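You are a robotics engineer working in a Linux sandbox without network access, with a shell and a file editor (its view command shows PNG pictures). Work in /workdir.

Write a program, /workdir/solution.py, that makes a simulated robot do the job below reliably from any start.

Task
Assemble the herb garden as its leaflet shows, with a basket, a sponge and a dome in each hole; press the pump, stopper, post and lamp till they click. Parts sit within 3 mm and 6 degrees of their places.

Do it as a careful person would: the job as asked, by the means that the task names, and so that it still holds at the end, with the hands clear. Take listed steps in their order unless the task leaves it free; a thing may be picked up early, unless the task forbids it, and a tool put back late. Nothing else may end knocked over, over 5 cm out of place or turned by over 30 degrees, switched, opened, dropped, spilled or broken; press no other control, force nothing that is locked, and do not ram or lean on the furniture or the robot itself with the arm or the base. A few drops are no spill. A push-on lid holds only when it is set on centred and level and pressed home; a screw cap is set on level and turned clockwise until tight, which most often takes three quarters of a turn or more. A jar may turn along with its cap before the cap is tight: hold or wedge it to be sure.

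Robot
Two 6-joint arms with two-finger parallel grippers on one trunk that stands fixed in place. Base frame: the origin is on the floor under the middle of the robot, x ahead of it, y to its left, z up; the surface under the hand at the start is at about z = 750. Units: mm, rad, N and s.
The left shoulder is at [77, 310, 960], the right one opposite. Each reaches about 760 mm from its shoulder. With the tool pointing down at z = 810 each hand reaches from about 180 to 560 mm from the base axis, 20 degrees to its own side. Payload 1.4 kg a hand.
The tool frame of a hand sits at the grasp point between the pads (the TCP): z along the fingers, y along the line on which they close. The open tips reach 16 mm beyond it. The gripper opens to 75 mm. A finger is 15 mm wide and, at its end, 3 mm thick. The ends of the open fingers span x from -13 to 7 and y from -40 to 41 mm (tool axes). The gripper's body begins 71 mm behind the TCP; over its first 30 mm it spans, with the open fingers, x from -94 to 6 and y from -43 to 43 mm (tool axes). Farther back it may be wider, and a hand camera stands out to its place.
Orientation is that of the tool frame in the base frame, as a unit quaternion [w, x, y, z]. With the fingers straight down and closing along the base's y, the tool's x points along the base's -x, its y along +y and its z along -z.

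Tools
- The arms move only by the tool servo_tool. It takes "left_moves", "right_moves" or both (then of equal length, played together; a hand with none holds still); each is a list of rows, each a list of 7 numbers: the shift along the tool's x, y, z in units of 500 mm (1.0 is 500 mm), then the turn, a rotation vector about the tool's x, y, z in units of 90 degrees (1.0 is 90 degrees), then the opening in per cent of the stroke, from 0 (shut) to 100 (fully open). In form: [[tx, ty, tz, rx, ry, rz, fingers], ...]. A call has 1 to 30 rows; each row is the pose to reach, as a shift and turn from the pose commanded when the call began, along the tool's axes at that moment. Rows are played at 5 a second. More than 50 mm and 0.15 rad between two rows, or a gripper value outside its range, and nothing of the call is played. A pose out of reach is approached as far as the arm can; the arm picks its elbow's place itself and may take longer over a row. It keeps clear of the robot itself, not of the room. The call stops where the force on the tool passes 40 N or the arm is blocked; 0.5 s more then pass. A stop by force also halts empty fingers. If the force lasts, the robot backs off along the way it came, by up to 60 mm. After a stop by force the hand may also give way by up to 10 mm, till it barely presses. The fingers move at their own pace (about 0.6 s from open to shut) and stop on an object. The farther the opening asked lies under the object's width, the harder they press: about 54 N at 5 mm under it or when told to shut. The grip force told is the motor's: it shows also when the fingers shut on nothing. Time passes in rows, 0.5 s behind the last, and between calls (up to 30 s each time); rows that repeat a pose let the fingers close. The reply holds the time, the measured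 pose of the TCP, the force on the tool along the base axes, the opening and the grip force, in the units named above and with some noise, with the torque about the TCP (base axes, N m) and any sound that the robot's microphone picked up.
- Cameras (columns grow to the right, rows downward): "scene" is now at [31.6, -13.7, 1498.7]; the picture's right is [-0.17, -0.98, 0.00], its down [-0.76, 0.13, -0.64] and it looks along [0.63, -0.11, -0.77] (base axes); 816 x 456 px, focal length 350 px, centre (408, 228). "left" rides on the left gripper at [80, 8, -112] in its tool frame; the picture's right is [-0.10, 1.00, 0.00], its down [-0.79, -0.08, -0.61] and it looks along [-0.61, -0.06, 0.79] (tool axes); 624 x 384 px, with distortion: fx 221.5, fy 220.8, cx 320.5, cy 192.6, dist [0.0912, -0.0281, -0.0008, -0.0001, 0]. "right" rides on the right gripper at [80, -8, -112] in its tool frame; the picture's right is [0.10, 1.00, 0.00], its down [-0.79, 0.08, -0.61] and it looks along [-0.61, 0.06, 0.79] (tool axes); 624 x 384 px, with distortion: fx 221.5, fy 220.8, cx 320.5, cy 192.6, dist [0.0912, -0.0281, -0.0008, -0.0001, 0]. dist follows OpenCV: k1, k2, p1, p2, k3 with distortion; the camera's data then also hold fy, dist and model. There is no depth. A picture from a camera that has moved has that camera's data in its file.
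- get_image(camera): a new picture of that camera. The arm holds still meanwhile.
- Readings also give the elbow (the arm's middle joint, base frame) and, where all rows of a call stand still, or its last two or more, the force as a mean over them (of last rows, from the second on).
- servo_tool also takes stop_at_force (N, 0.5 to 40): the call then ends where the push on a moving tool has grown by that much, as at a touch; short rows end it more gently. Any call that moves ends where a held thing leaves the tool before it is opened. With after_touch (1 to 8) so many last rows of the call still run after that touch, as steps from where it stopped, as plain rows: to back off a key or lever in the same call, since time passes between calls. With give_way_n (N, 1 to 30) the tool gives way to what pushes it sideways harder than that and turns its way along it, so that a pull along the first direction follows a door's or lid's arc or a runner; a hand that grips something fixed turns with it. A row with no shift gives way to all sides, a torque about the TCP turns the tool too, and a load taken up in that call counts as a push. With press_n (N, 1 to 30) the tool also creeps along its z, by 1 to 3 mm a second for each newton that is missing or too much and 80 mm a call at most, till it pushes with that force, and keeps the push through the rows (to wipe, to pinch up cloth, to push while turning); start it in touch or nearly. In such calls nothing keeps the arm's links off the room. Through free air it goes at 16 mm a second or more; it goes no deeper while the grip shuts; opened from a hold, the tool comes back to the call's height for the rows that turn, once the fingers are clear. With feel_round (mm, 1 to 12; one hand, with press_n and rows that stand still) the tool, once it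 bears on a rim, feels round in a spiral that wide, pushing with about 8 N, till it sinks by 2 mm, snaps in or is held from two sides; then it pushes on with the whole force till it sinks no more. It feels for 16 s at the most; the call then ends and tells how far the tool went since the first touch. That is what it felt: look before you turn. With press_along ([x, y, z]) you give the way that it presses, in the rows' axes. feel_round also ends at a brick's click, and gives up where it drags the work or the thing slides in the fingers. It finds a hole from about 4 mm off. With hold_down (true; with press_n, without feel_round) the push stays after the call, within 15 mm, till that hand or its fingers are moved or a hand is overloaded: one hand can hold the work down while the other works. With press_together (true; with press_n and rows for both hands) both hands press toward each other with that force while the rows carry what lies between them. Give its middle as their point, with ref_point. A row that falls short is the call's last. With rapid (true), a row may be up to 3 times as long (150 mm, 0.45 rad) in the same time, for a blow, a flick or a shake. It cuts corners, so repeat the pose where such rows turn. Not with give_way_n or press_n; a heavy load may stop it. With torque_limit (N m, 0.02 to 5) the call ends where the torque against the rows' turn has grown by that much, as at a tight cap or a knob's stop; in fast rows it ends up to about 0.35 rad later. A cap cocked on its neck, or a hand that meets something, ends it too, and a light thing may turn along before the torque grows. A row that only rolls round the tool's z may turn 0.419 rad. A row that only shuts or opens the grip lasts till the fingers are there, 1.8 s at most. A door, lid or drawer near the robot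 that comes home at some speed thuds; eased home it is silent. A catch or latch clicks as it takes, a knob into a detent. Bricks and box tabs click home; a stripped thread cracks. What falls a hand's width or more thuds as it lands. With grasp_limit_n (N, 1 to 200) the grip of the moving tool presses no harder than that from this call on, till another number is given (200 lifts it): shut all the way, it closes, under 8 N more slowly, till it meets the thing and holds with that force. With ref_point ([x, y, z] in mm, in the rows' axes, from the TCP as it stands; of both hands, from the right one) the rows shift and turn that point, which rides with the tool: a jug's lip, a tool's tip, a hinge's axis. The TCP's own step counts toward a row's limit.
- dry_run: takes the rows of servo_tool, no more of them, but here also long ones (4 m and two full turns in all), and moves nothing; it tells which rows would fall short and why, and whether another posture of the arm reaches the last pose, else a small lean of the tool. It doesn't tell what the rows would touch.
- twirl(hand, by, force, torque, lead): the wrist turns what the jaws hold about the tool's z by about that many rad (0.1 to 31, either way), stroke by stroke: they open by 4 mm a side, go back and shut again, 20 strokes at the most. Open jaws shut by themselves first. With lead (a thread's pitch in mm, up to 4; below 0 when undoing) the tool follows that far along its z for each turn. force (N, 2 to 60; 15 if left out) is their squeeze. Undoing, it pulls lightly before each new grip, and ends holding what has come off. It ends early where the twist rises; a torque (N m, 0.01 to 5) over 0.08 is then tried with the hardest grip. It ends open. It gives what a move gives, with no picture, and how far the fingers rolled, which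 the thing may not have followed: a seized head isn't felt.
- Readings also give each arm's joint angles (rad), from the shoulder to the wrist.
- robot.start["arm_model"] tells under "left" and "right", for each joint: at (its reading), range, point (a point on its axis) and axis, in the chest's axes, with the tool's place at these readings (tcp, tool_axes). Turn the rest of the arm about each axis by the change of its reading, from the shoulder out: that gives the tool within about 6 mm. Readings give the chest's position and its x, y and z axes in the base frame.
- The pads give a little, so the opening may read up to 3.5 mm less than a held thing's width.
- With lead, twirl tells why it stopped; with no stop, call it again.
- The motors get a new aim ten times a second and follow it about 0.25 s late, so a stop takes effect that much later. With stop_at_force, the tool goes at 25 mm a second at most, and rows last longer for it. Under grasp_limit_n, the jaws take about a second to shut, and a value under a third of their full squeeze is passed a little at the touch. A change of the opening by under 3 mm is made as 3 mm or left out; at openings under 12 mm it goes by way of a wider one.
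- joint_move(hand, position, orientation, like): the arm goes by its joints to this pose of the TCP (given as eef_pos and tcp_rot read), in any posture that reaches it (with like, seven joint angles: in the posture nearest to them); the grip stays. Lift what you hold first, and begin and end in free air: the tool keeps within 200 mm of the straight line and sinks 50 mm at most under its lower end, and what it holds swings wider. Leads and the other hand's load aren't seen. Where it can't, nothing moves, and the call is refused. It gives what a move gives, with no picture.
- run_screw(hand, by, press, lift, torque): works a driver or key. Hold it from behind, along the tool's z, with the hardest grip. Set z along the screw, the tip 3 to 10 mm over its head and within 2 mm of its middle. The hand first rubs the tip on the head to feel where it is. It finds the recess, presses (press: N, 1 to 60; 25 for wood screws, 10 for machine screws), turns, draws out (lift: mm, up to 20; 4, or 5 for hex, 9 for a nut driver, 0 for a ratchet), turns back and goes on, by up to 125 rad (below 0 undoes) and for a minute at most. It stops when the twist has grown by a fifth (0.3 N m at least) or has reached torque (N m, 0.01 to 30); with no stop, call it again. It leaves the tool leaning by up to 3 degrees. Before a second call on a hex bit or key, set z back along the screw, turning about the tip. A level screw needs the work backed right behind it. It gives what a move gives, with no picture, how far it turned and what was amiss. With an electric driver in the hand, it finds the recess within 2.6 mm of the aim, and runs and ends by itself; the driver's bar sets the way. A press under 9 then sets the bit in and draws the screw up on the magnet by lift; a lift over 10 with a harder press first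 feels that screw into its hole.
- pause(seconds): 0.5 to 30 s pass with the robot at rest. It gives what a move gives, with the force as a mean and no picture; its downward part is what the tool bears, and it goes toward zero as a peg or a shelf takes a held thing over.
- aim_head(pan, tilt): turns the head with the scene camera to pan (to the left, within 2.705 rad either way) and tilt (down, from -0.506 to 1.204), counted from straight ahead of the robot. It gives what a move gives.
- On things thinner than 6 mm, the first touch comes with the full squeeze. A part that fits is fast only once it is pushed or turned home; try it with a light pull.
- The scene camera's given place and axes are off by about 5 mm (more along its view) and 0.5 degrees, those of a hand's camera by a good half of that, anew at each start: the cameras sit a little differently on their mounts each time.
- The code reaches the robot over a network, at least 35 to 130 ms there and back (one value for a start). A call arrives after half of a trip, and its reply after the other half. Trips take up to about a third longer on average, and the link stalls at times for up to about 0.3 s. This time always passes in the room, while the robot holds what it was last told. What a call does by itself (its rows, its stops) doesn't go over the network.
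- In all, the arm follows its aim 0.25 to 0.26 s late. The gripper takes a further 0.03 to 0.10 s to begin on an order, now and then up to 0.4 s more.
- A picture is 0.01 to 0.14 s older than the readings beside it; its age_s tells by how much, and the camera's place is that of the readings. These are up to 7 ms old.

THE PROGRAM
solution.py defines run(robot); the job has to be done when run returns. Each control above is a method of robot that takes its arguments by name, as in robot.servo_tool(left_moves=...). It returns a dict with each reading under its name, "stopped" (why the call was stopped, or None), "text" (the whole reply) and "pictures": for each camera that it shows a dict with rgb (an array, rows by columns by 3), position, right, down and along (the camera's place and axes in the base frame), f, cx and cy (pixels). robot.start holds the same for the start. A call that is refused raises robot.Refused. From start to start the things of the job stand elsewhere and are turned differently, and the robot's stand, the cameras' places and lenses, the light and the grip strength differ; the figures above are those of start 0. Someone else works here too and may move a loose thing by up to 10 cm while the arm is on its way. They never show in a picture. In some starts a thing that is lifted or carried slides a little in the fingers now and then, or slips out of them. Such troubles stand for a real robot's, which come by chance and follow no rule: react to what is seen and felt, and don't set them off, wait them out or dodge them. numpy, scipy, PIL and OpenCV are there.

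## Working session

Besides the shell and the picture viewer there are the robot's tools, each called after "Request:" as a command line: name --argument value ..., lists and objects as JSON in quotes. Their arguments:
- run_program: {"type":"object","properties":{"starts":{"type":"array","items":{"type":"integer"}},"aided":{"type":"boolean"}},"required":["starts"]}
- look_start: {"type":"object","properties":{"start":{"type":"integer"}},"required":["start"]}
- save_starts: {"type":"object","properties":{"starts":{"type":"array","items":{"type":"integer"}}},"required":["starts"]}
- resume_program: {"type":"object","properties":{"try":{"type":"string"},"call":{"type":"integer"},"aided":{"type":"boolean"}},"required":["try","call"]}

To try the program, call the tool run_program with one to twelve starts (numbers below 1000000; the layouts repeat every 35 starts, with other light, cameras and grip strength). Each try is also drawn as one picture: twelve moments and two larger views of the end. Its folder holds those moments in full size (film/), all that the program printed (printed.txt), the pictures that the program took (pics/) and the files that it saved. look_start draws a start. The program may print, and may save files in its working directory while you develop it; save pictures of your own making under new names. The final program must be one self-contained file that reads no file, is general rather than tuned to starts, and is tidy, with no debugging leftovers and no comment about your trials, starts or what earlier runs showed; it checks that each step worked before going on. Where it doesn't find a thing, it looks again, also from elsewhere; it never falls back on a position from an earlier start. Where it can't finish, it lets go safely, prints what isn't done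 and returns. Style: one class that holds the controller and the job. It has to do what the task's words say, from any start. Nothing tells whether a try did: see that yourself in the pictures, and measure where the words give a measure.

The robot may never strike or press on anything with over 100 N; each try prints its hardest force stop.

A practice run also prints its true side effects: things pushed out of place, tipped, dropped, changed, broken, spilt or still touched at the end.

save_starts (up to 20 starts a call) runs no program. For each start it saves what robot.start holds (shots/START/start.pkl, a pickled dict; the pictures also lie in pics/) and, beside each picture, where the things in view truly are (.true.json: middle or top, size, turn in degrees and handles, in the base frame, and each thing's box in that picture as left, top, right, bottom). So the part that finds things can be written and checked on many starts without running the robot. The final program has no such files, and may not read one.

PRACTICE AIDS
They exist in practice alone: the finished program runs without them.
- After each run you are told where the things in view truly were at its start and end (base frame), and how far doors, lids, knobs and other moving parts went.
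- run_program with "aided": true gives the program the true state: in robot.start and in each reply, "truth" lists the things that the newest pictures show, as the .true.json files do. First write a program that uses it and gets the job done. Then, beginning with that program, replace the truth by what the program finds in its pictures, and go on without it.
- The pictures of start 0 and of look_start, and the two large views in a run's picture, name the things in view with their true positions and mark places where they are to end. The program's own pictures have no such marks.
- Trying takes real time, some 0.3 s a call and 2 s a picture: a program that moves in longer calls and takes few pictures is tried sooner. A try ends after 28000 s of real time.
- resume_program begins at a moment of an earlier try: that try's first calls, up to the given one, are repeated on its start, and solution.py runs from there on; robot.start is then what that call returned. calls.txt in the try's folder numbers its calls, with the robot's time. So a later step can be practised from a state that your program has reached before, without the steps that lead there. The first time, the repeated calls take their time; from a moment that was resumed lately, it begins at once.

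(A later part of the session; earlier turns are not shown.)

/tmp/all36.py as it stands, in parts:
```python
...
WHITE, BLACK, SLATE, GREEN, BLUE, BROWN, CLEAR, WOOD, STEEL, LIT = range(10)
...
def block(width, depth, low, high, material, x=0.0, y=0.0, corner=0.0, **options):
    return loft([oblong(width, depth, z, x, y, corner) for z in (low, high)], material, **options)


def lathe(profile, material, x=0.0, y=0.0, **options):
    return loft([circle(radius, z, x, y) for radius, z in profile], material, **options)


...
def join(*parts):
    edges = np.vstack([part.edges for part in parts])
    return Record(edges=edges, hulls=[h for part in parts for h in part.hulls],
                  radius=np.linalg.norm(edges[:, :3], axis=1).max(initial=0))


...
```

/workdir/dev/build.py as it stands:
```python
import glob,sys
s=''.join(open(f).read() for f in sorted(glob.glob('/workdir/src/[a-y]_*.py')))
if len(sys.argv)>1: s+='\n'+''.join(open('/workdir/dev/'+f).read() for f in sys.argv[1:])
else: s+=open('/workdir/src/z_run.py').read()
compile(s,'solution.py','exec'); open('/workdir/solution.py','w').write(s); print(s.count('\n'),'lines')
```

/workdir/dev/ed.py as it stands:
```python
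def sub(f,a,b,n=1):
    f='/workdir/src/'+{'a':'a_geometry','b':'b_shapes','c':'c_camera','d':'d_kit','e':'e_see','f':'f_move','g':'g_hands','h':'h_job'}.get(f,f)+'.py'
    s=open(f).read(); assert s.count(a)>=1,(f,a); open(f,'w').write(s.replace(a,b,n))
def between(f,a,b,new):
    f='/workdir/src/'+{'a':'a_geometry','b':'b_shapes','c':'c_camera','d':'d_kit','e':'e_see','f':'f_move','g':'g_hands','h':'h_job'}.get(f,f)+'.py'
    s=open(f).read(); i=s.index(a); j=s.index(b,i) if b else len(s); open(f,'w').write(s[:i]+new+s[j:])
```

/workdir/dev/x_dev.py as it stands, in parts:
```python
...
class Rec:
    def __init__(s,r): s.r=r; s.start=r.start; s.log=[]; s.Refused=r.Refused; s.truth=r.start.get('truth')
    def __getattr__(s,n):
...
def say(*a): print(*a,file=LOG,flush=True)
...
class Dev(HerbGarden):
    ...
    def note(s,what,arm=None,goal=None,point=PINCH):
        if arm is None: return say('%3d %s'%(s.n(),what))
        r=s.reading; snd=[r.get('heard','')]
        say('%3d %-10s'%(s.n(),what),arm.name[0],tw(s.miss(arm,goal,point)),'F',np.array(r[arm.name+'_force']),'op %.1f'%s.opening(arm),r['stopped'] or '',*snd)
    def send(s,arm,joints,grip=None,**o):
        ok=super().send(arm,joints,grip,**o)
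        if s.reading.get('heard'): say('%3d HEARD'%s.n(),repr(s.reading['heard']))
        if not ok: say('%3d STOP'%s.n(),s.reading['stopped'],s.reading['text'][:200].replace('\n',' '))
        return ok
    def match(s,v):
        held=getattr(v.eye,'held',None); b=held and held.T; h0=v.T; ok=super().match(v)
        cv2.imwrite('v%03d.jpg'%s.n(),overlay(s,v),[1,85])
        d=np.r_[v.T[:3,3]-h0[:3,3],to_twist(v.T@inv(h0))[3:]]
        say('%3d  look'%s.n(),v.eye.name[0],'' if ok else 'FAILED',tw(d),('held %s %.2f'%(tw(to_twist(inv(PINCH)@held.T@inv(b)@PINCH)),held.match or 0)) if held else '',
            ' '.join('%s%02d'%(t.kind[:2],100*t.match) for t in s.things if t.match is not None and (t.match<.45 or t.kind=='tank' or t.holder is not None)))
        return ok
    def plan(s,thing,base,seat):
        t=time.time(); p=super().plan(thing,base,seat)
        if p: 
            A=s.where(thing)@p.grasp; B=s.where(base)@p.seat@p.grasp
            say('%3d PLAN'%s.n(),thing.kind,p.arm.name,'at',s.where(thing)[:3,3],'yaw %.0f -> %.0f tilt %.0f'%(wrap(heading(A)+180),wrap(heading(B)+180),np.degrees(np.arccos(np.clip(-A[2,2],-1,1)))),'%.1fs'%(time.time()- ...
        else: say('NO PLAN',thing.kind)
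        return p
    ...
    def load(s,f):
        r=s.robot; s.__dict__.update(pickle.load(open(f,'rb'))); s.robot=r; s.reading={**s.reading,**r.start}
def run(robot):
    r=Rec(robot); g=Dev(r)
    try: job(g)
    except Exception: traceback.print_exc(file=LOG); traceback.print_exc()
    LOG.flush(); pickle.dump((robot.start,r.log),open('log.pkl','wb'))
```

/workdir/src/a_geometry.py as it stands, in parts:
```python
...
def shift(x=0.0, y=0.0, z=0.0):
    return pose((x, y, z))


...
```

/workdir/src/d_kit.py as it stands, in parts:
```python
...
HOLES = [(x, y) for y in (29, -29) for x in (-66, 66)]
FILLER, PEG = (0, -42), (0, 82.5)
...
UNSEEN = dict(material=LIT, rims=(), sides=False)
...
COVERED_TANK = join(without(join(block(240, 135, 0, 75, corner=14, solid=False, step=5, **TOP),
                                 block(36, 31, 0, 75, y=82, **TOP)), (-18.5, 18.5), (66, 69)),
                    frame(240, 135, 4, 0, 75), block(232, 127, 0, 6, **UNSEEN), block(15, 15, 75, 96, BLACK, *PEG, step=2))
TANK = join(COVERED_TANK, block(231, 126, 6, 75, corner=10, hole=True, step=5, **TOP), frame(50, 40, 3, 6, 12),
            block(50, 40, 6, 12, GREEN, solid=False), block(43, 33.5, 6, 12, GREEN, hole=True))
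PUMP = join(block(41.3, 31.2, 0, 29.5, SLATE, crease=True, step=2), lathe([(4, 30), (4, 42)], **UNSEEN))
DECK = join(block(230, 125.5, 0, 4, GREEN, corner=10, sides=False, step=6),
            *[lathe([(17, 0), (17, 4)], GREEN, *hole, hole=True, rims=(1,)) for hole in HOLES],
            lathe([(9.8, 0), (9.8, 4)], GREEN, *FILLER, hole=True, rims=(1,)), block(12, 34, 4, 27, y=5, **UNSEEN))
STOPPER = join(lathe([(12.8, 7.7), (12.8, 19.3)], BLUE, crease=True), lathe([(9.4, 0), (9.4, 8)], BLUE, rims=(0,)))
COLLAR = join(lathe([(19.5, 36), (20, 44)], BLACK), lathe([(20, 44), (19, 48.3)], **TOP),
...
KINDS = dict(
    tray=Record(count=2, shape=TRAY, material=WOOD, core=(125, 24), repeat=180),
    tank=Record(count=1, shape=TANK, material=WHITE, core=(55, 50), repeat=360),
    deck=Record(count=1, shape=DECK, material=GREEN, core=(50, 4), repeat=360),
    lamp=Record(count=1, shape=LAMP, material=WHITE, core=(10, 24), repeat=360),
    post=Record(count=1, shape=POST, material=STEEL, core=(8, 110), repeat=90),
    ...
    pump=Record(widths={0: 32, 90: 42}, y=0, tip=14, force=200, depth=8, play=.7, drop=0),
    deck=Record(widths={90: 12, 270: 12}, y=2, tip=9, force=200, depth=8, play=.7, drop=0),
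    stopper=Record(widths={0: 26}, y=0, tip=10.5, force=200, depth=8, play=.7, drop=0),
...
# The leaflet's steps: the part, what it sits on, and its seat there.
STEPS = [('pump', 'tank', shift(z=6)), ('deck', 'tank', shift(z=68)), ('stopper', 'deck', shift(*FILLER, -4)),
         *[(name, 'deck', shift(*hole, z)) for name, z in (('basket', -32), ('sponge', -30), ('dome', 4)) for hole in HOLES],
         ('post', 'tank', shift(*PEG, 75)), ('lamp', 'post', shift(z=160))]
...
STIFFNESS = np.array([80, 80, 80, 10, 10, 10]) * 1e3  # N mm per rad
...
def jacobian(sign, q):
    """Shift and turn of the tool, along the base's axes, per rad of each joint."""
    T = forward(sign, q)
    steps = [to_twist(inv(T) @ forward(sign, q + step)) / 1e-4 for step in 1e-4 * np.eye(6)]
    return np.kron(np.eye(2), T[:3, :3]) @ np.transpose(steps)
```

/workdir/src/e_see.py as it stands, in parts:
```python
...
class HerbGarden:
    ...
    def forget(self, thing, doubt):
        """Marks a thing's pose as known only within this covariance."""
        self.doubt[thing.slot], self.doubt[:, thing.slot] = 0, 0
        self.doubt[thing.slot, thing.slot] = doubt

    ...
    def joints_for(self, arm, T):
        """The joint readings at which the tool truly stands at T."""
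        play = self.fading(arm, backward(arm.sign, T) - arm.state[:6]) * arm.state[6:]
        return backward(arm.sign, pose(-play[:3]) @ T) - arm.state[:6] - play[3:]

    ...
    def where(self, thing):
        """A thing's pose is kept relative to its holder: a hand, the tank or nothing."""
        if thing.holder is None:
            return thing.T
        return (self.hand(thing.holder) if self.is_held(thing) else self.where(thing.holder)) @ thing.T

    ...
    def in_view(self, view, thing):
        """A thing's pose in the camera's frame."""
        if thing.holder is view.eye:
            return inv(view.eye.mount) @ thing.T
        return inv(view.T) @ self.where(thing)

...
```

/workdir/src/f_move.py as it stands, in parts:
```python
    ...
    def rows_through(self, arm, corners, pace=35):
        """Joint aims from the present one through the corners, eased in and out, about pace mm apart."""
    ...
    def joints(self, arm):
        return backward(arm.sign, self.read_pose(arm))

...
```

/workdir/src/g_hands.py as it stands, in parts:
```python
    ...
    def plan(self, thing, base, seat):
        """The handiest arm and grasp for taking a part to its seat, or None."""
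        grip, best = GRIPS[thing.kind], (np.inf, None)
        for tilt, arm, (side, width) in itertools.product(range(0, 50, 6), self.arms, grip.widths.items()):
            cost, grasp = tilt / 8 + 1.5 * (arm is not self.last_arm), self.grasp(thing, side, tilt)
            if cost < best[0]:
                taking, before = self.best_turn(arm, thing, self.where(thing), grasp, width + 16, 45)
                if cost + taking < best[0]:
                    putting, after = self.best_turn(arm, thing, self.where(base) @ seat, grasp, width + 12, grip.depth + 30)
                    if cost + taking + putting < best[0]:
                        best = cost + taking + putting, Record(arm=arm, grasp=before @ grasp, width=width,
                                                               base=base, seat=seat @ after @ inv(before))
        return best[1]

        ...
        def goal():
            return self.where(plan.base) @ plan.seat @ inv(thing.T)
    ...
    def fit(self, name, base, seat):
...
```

View /workdir/dev/m.png

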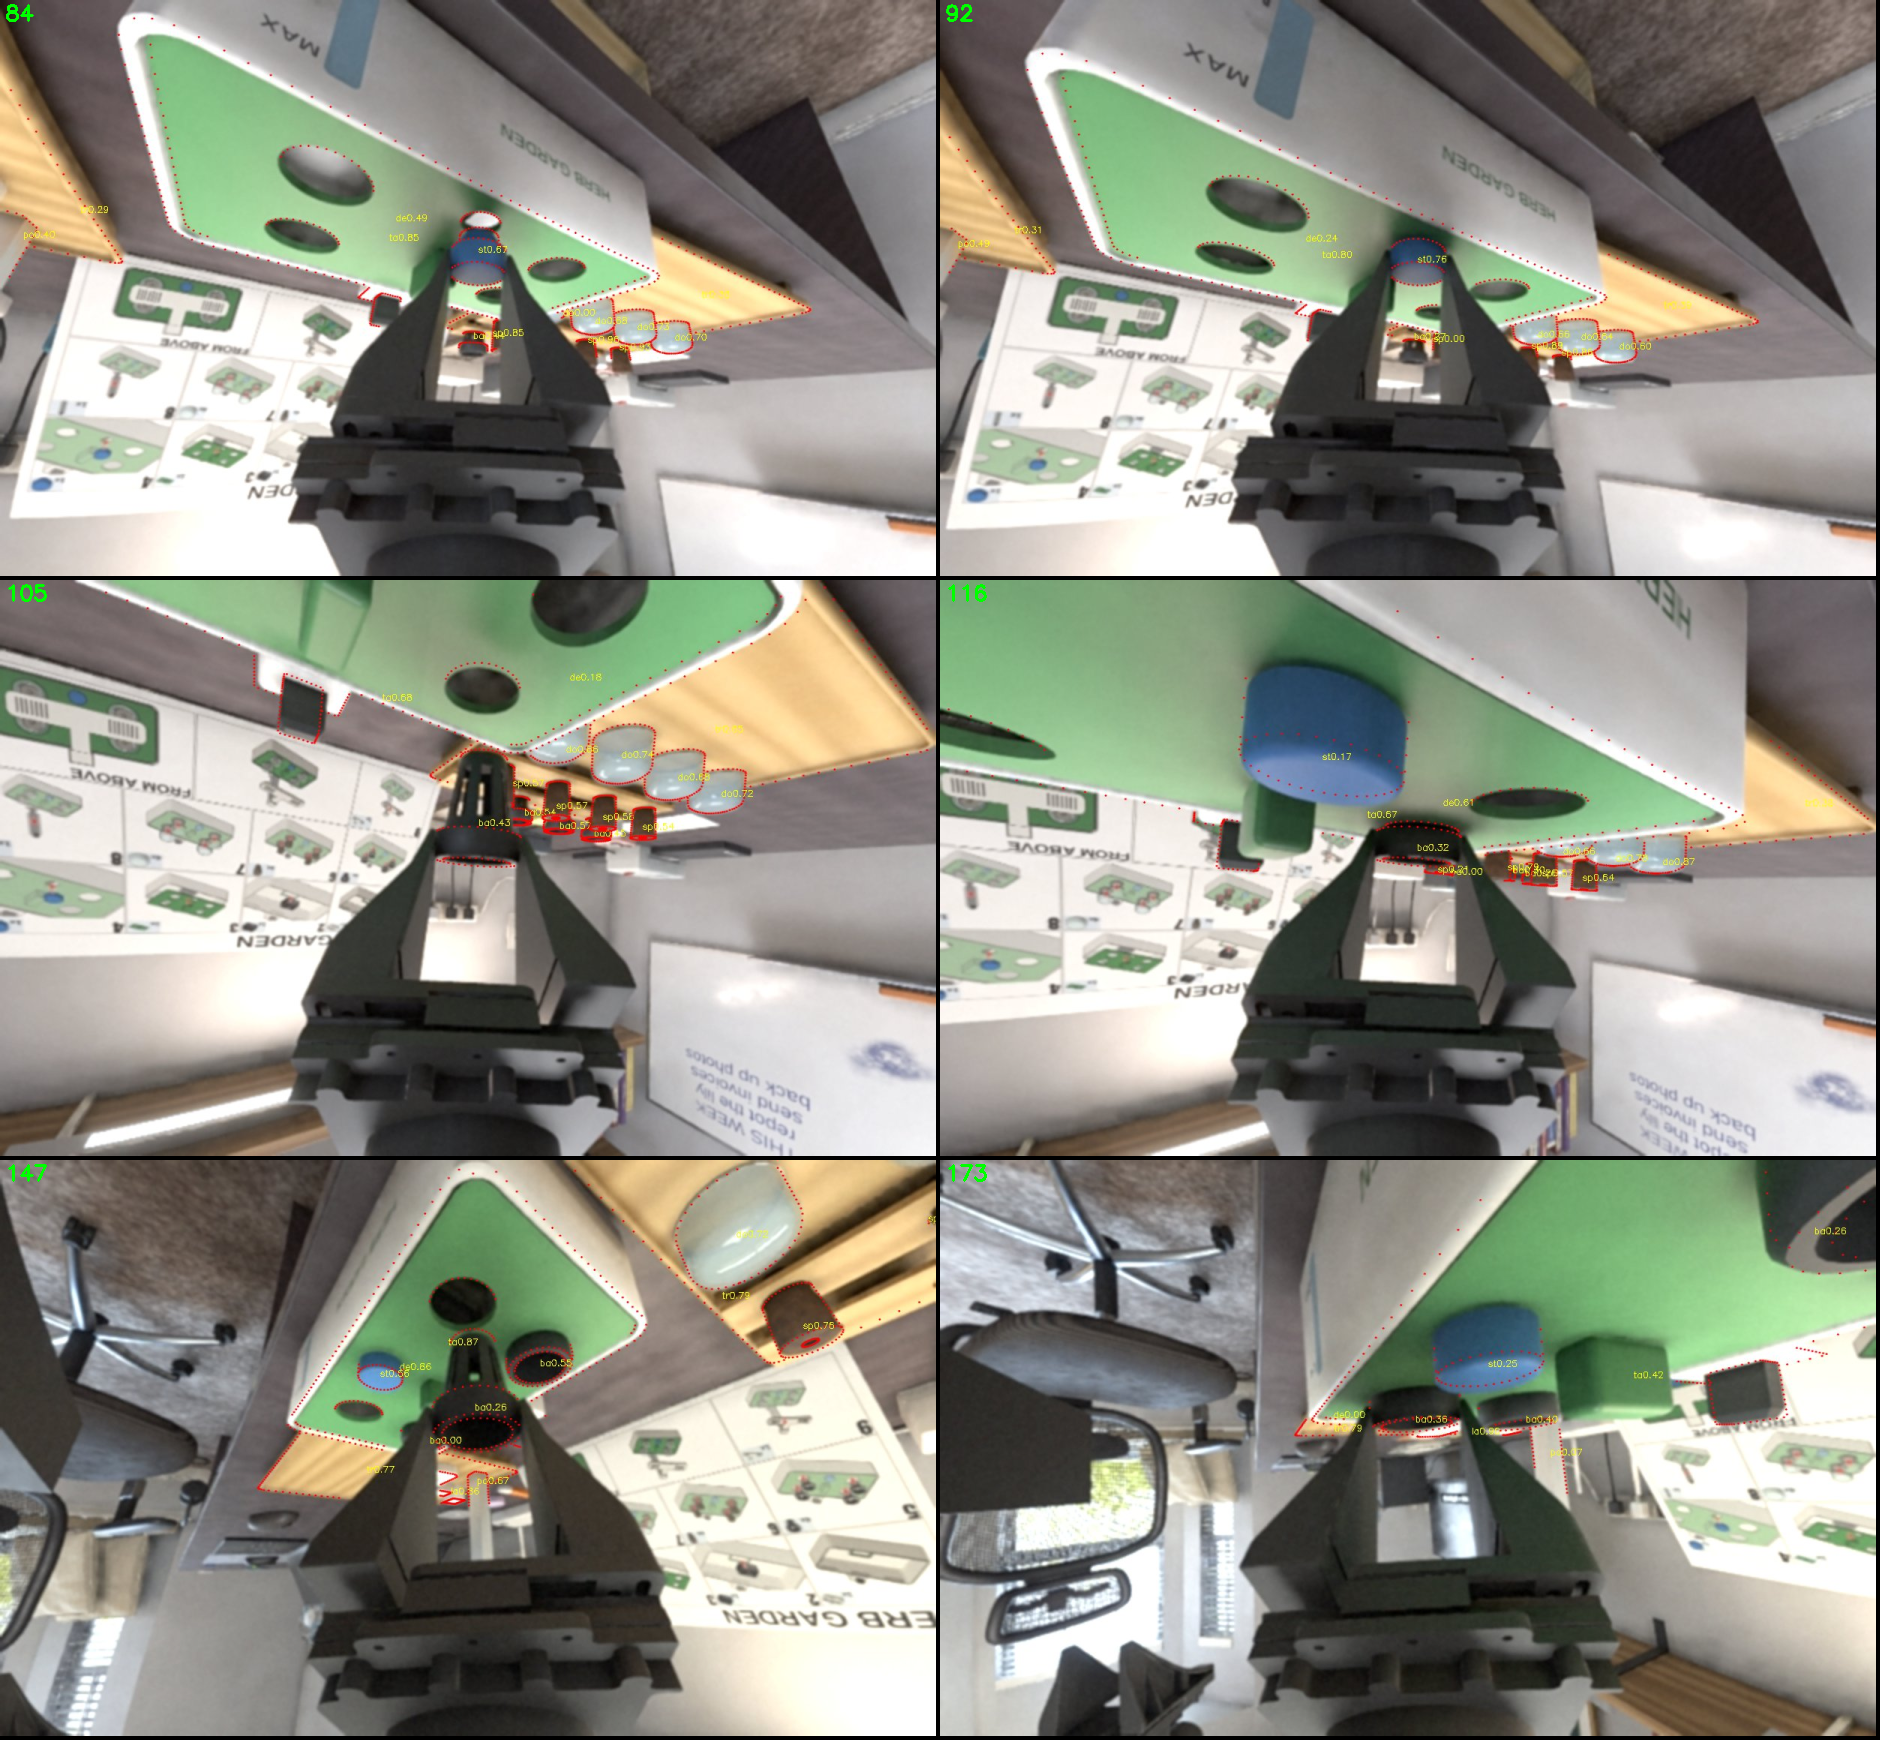

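```bash
cd /workdir/dev; python3 - <<'EOF'
from ed import *
between('d','DECK = join','STOPPER =','''DECK = join(block(230, 125.5, 0, 6, GREEN, corner=10, sides=False, step=6),
            *[lathe([(17, 0), (17, 6)], GREEN, *hole, hole=True, rims=(1,)) for hole in HOLES],
            lathe([(9.8, 0), (9.8, 6)], GREEN, *FILLER, hole=True, rims=(1,)), block(12, 34, 6, 27, y=5, **UNSEEN))
''')
sub('d',"shift(*FILLER, -4)","shift(*FILLER, -2)")
sub('d',"(('basket', -32), ('sponge', -30), ('dome', 4))","(('basket', -30.5), ('sponge', -28), ('dome', 6))")
sub('d',"y=2, tip=9,","y=2, tip=10,")
sub('g',"self.where(base) @ seat, grasp, width + 12,","shift(z=grip.drop) @ self.where(base) @ seat, grasp, width + 12,")
s=open('x_dev.py').read()
s=s.replace("        d=np.r_[v.T","""        s.robot.looks.append(Record(n=len(s.robot.log),eye=v.eye.name,T=v.T,ok=ok,mount=getattr(v.eye,'mount',None),opening=getattr(v,'opening',0),q=getattr(v,'q',None),gains=np.mean(v.eye.gains,0),
            things=[Record(i=i,kind=t.kind,ep=getattr(t,'ep',0),T=s.in_view(v,t),match=t.match,held=t.holder is v.eye,seated=t.holder is s.tank and t.holder is not None,plain=t.shape is KINDS[t.kind].shape) for i,t in enumerate(s.things)]))
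        d=np.r_[v.T""")
s=s.replace("s.log=[];","s.log=[]; s.looks=[];").replace("pickle.dump((robot.start,r.log),open('log.pkl','wb'))","pickle.dump((robot.start,r.log),open('log.pkl','wb')); pickle.dump(r.looks,open('looks.pkl','wb'))")
s=s.replace("    def plan(s,","    def forget(s,t,d): t.ep=getattr(t,'ep',0)+1; super().forget(t,d)\n    def plan(s,")
s=s.replace("s.reading={**s.reading,**r.start}","s.reading={**s.reading,**r.start}\n        for t in s.things: t.shape=COVERED_TANK if t.kind=='tank' and len(t.shape.edges)<len(TANK.edges) else KINDS[t.kind].shape if t.holder is not None else getattr(KINDS[t.kind],'racked',KINDS[t.kind].shape)")
open('x_dev.py','w').write(s)
EOF
cat > x_2.py <<'EOF'
def press(s,arm,goal,thing):
    q=s.joints_for(arm,goal); lever=(goal@thing.T)[:3,3]-goal[:3,3]; push=np.array([0,0,-1.])
    bend=jacobian(arm.sign,q).T@np.r_[push,np.cross(lever,push)]/STIFFNESS
    say('bend',bend*1000*25)
    for rep in range(2):
      for force in (5,10,14,18,22,25,28,31):
        s.send(arm,s.rows_through(arm,[q+force*bend],12)); s.note('press %d'%force,arm,goal,thing.T); say('      ',(s.joints(arm)-q)*1000,np.array(s.reading[arm.name+'_moment'])*100)
        if s.reading.get('heard'): break
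      for force in np.linspace(force,0,6)[1:]:
        s.send(arm,s.rows_through(arm,[q+force*bend],12)); s.note('back %d'%force,arm,goal,thing.T); say('      ',(s.joints(arm)-q)*1000,np.array(s.reading[arm.name+'_moment'])*100)
Dev.press=press
def job(g):
    g.load('/workdir/runs/012_start1/state_s1_71.pkl')
    g.fit(*STEPS[2])
    for t in g.robot.truth or []:
        if 'stopper' in t['name']: say(t)
EOF
python3 build.py x_dev.py x_2.py
```

```text
1203 lines
```

Request:
resume_program --try "012_start1" --call 71 --aided true

```text
start 1: the program ran to its end; ended at 236 s after 51 calls; force stops 0; side effects: none; picture: runs/013_start1/film.png
truly, at the start (base frame, mm): garden tank middle [527.0, -197.0, 798.0], turned -79.0 degrees; planting deck middle [398.0, -495.0, 787.0], turned -90.0 degrees; net basket middle [574.0, 217.0, 798.0], turned -87.0 degrees; seed sponge middle [502.0, 213.0, 802.0], turned -87.0 degrees; sprouting dome middle [426.0, 212.0, 792.0], turned -87.0 degrees; net basket middle [577.0, 146.0, 798.0], turned -87.0 degrees; seed sponge middle [505.0, 143.0, 802.0], turned -87.0 degrees; sprouting dome middle [429.0, 139.0, 792.0], turned -87.0 degrees; net basket middle [581.0, 75.0, 798.0], turned -87.0 degrees; seed sponge middle [509.0, 72.0, 802.0], turned -87.0 degrees; sprouting dome middle [433.0, 67.0, 792.0], turned -87.0 degrees; net basket middle [585.0, 4.0, 798.0], turned -87.0 degrees; seed sponge middle [513.0, 1.0, 802.0], turned -87.0 degrees; sprouting dome middle [437.0, -5.0, 792.0], turned -87.0 degrees; water pump middle [353.0, 29.0, 795.0], turned -87.0 degrees; filler stopper middle [347.0, 139.0, 784.0], turned -87.0 degrees
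truly, at the end (base frame, mm): garden tank middle [372.0, -167.0, 798.0], turned -91.0 degrees; planting deck middle [357.0, -167.0, 831.0], turned -91.0 degrees; net basket middle [574.0, 217.0, 798.0], turned -87.0 degrees; seed sponge middle [502.0, 213.0, 802.0], turned -87.0 degrees; sprouting dome middle [426.0, 212.0, 792.0], turned -87.0 degrees; net basket middle [577.0, 146.0, 798.0], turned -87.0 degrees; seed sponge middle [505.0, 143.0, 802.0], turned -87.0 degrees; sprouting dome middle [429.0, 139.0, 792.0], turned -87.0 degrees; net basket middle [581.0, 75.0, 798.0], turned -87.0 degrees; seed sponge middle [509.0, 72.0, 802.0], turned -87.0 degrees; sprouting dome middle [433.0, 67.0, 792.0], turned -87.0 degrees; net basket middle [585.0, 4.0, 798.0], turned -87.0 degrees; seed sponge middle [513.0, 1.0, 802.0], turned -87.0 degrees; sprouting dome middle [437.0, -5.0, 792.0], turned -87.0 degrees; water pump middle [357.0, -167.0, 777.0], turned -91.0 degrees; filler stopper middle [315.0, -166.0, 826.0], turned -116.0 degrees
```

```bash
cd /workdir/runs/013_start1; cut -c1-150 dev.txt
```

```text
 71 PLAN stopper right at [351.7 139.7 774. ] yaw 59 -> 30 tilt 30 0.3s
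 73  look r  [ -3.6   3.5  -4.1 | -0.2  0.0 -0.1]  
 75 down       r [ -0.3  -1.0  -1.5 |  0.1  0.1  0.1] F [-0.4  0.7  1.4] op 45.6  
 78  look r  [ -1.5   0.5  -0.5 | -0.1 -0.0  0.1] held [ -0.9   0.0  -0.2 |  0.0 -0.1 -0.0] 0.38 st38
 80  look r  [ -1.9   3.5   6.9 |  0.1 -0.5  0.0] held [ -0.2   0.0   0.0 | -0.0  0.1  0.0] 0.50 ta87 de48 po25 st49 ba44 ba44
 84  look r  [  0.9  -0.6  -0.5 |  0.0  0.0 -0.1] held [  0.0  -0.0  -0.1 |  0.0  0.0 -0.0] 0.56 ta87 de42 po33 st56 ba40
 84 hover      r [  1.2  -1.2  -0.5 | -0.0 -0.1 -0.1] F [-1.4 -0.1 -0.6] op 24.8  
 90  look r  [  0.1   0.1   0.0 |  0.0 -0.0 -0.0] held [  0.1  -0.0  -0.2 |  0.0 -0.1  0.0] 0.58 ta85 de40 po42 st58
 90 hover      r [  0.6   0.3   1.5 |  0.1 -0.3  0.1] F [-0.9 -1.4 -0.8] op 24.8  
 91 in         r [  1.8   1.2   2.4 |  0.2 -0.3  0.1] F [0.4 0.2 4. ] op 24.8  
bend [ -0.   83.2  82.4 167.4  12.4  -2. ]
 92 press 5    r [  1.8  -0.2   2.0 | -0.0 -0.3  0.1] F [2.1 1.3 5.3] op 24.8  
       [-2.  -3.1 -5.5  4.8  0.6 -4.2] [-2.  5. -2.]
 93 press 10   r [  1.7  -1.3   1.4 | -0.3 -0.2  0.1] F [ 0.   0.2 11. ] op 24.8  
       [-3.  -1.6 -5.4  6.1  3.2 -7.8] [-1. -6. -5.]
 94 press 14   r [  1.3  -1.8   1.2 | -0.6 -0.3  0.0] F [-0.1 -2.8 15.6] op 24.8  
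       [ 0.3 -2.3 -4.1  6.5 10.3 -6.1] [ 16. -23.  10.]
 95 press 18   r [  0.0  -3.3  -0.4 | -1.0  0.1 -0.0] F [-1.9 -2.2 19.2] op 24.8  
       [-0.8  2.  -4.1 11.  12.3 -7.2] [  8. -28.   8.]
 96 press 22   r [ -1.2  -5.0  -2.0 | -1.3  0.4  0.0] F [-0.7 -1.2 19.6] op 24.8  
       [ -2.6   4.7  -1.7  13.1  14.1 -10.9] [ 17. -34.   6.]
 97 press 25   r [ -3.5  -6.7  -3.9 | -1.5  0.7 -0.0] F [ 2.2 -0.4 23.7] op 24.8  
       [ -4.2   4.3   5.6  12.3  14.2 -12.6] [ 22. -30.   4.]
 98 press 28   r [ -3.5  -7.4  -4.1 | -1.6  0.6 -0.0] F [ 1.7 -2.8 26.8] op 24.8  
       [ -5.    4.3   6.5  11.8  15.8 -13.8] [ 26. -41.  12.]
 99 press 31   r [ -3.5  -8.5  -4.2 | -1.9  0.7 -0.1] F [-0.4 -2.2 28.6] op 24.8  
       [ -6.2   5.2   5.2  15.3  19.  -15.2] [ 28. -47.   8.]
100 back 24    r [ -3.0  -7.4  -4.0 | -1.6  0.7 -0.2] F [-2.1 -1.1 23.8] op 24.8  
       [ -5.9   5.9   4.3  12.7  16.  -12.3] [ 21. -48. -11.]
101 back 18    r [ -0.6  -3.8  -1.2 | -1.2  0.3  0.1] F [-2.  -2.  19.1] op 24.8  
       [-0.7  4.4 -4.2 13.1 13.1 -9.3] [ 22. -38.  -2.]
102 back 12    r [  1.7  -2.0   1.5 | -0.4 -0.4  0.1] F [-0.5 -0.1 14.4] op 24.8  
       [-3.6 -4.  -3.1  4.6  5.3 -8.8] [ 19. -21.   4.]
103 back 6     r [  1.7  -0.2   1.8 | -0.2 -0.5 -0.0] F [ 0.3 -1.4  8.1] op 24.8  
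       [ 1.5 -5.5 -1.2 -0.2  6.7 -1.9] [  3. -11.   3.]
104 back 0     r [  2.0   0.9   2.3 |  0.2 -0.5 -0.0] F [0.  0.6 0.7] op 24.8  
       [ 0.6 -5.9 -1.8 -2.5  1.4  0.4] [ 2. -6. -3.]
105 press 5    r [  1.8   0.0   2.1 | -0.0 -0.4  0.1] F [1.4 1.1 6.9] op 24.8  
       [-1.  -4.5 -4.1  2.8  1.4 -3.3] [0. 3. 0.]
106 press 10   r [  1.9  -1.0   1.8 | -0.2 -0.3  0.0] F [ 0.7 -0.7 10.9] op 24.8  
       [-2.  -2.8 -5.1  4.9  4.4 -5.1] [ 9. -7. -1.]
107 press 14   r [  2.0  -2.3   1.6 | -0.5 -0.4 -0.1] F [-1.9 -1.  14.4] op 24.8  
       [-3.7 -3.9 -3.8  5.5  7.6 -7.4] [  8. -19.   3.]
108 press 18   r [  1.2  -2.9   1.1 | -0.8 -0.4 -0.0] F [ 0.9 -1.1 19.2] op 24.8  
       [-0.3 -3.8 -2.4  7.1 13.9 -7.5] [ 14. -19.   8.]
109 press 22   r [ -2.9  -5.8  -3.9 | -1.4  0.7  0.0] F [ 0.1  0.2 20.9] op 24.8  
       [ -3.2   7.8   2.6  11.4  12.7 -11.4] [ 19. -32.   4.]
110 press 25   r [ -3.1  -6.4  -3.8 | -1.6  0.7 -0.0] F [ 1.5 -2.  22.7] op 24.8  
       [ -2.    6.6   3.2  12.8  17.  -11.1] [ 32. -32.   9.]
111 press 28   r [ -3.1  -7.5  -4.1 | -1.7  0.6 -0.1] F [ 1.3 -0.9 26.9] op 24.8  
       [ -4.7   6.    4.5  12.8  18.  -13.4] [ 27. -45.  10.]
112 press 31   r [ -3.2  -8.3  -4.1 | -1.8  0.6 -0.1] F [-0.6 -0.7 28.3] op 24.8  
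       [ -5.5   4.5   6.   13.3  19.6 -14.6] [ 26. -45.   3.]
113 back 24    r [ -2.6  -6.4  -3.3 | -1.5  0.6 -0.0] F [-1.6 -2.8 22. ] op 24.8  
       [ -4.3   4.9   2.9  12.4  14.5 -12.8] [ 26. -40.   3.]
114 back 18    r [  0.3  -3.3  -0.5 | -0.9 -0.1  0.1] F [ 0.7 -1.5 19.6] op 24.8  
       [-0.5  0.6 -0.6  5.2 12.8 -9. ] [ 17. -24.   5.]
115 back 12    r [  1.6  -1.2   1.5 | -0.4 -0.5  0.2] F [-2.2 -1.4 13.6] op 24.8  
       [-0.4 -4.6 -1.5  1.7  6.6 -7.8] [ 14. -26.   6.]
116 back 6     r [  2.0  -0.0   2.0 | -0.2 -0.5 -0.0] F [-1.3 -1.4  8.9] op 24.8  
       [ 1.7 -4.4 -2.8  0.3  6.8 -1.7] [ 7. -5.  3.]
117 back 0     r [  2.2   0.9   2.0 |  0.3 -0.5  0.0] F [ 0.6 -0.6  1.6] op 24.8  
       [-1.  -4.5 -1.5 -4.5 -1.2 -0.7] [ 0.  3. -1.]
118  look r  [ -0.1   0.3  -0.1 | -0.0  0.1  0.0] held [  0.1  -0.0  -0.1 | -0.0  0.0  0.0] 0.75 ta81 de64 st74 ba27
118 end        r [  1.9   1.1   1.8 |  0.3 -0.4 -0.0] F [ 0.6 -0.6  1.6] op 24.8  
122  look r  [ -0.2   0.1   1.1 | -0.0 -0.1 -0.0]  ta90 de72 po32 st81
{'name': 'filler stopper', 'centre': [315.0, -166.0, 826.0], 'size': [26.0, 26.0, 20.0], 'yaw': -116.0, 'tilt': 0, 'foot_top_z': [816.0, 836.0]}
```

```bash
cd /workdir; ls; ls src dev runs; wc -l src/*.py
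```

```text
dev
pics
runs
shots
solution.py
src
start0
dev:
b2.py
b3.py
b4.py
b5.py
b6.py
base0.py
build.py
bundle.py
c1.pkl
c1.py
c2.pkl
c2.py
c3.pkl
c3.py
calib.py
cam.py
col.py
ed.py
f1.py
fin.pkl
fin.py
fin2.py
kin.py
lay.py
lib.py
m.png
m1.py
mont.py
o1.txt
o2.txt
reach1.py
sheet0.png
sheet1.png
sheet2.png
t1.py
t2.py
t3.py
t4.py
tab.py
top.py
v.py
vis.py
w1.py
w2.py
x_1.py
x_2.py
x_collect.py
x_dev.py
z1.py
zoom.py

runs:
002_start1
004_start0
005_start4
006_start24
007_start10
008_start24
009_start4
010_start1
010_start12
010_start23
010_start27
010_start3
010_start7
011_start1
012_start1
013_start1

src:
a_geometry.py
b_shapes.py
c_camera.py
d_kit.py
e_see.py
f_move.py
g_hands.py
   95 src/a_geometry.py
   84 src/b_shapes.py
  152 src/c_camera.py
  133 src/d_kit.py
  328 src/e_see.py
  115 src/f_move.py
  220 src/g_hands.py
 1127 total
```

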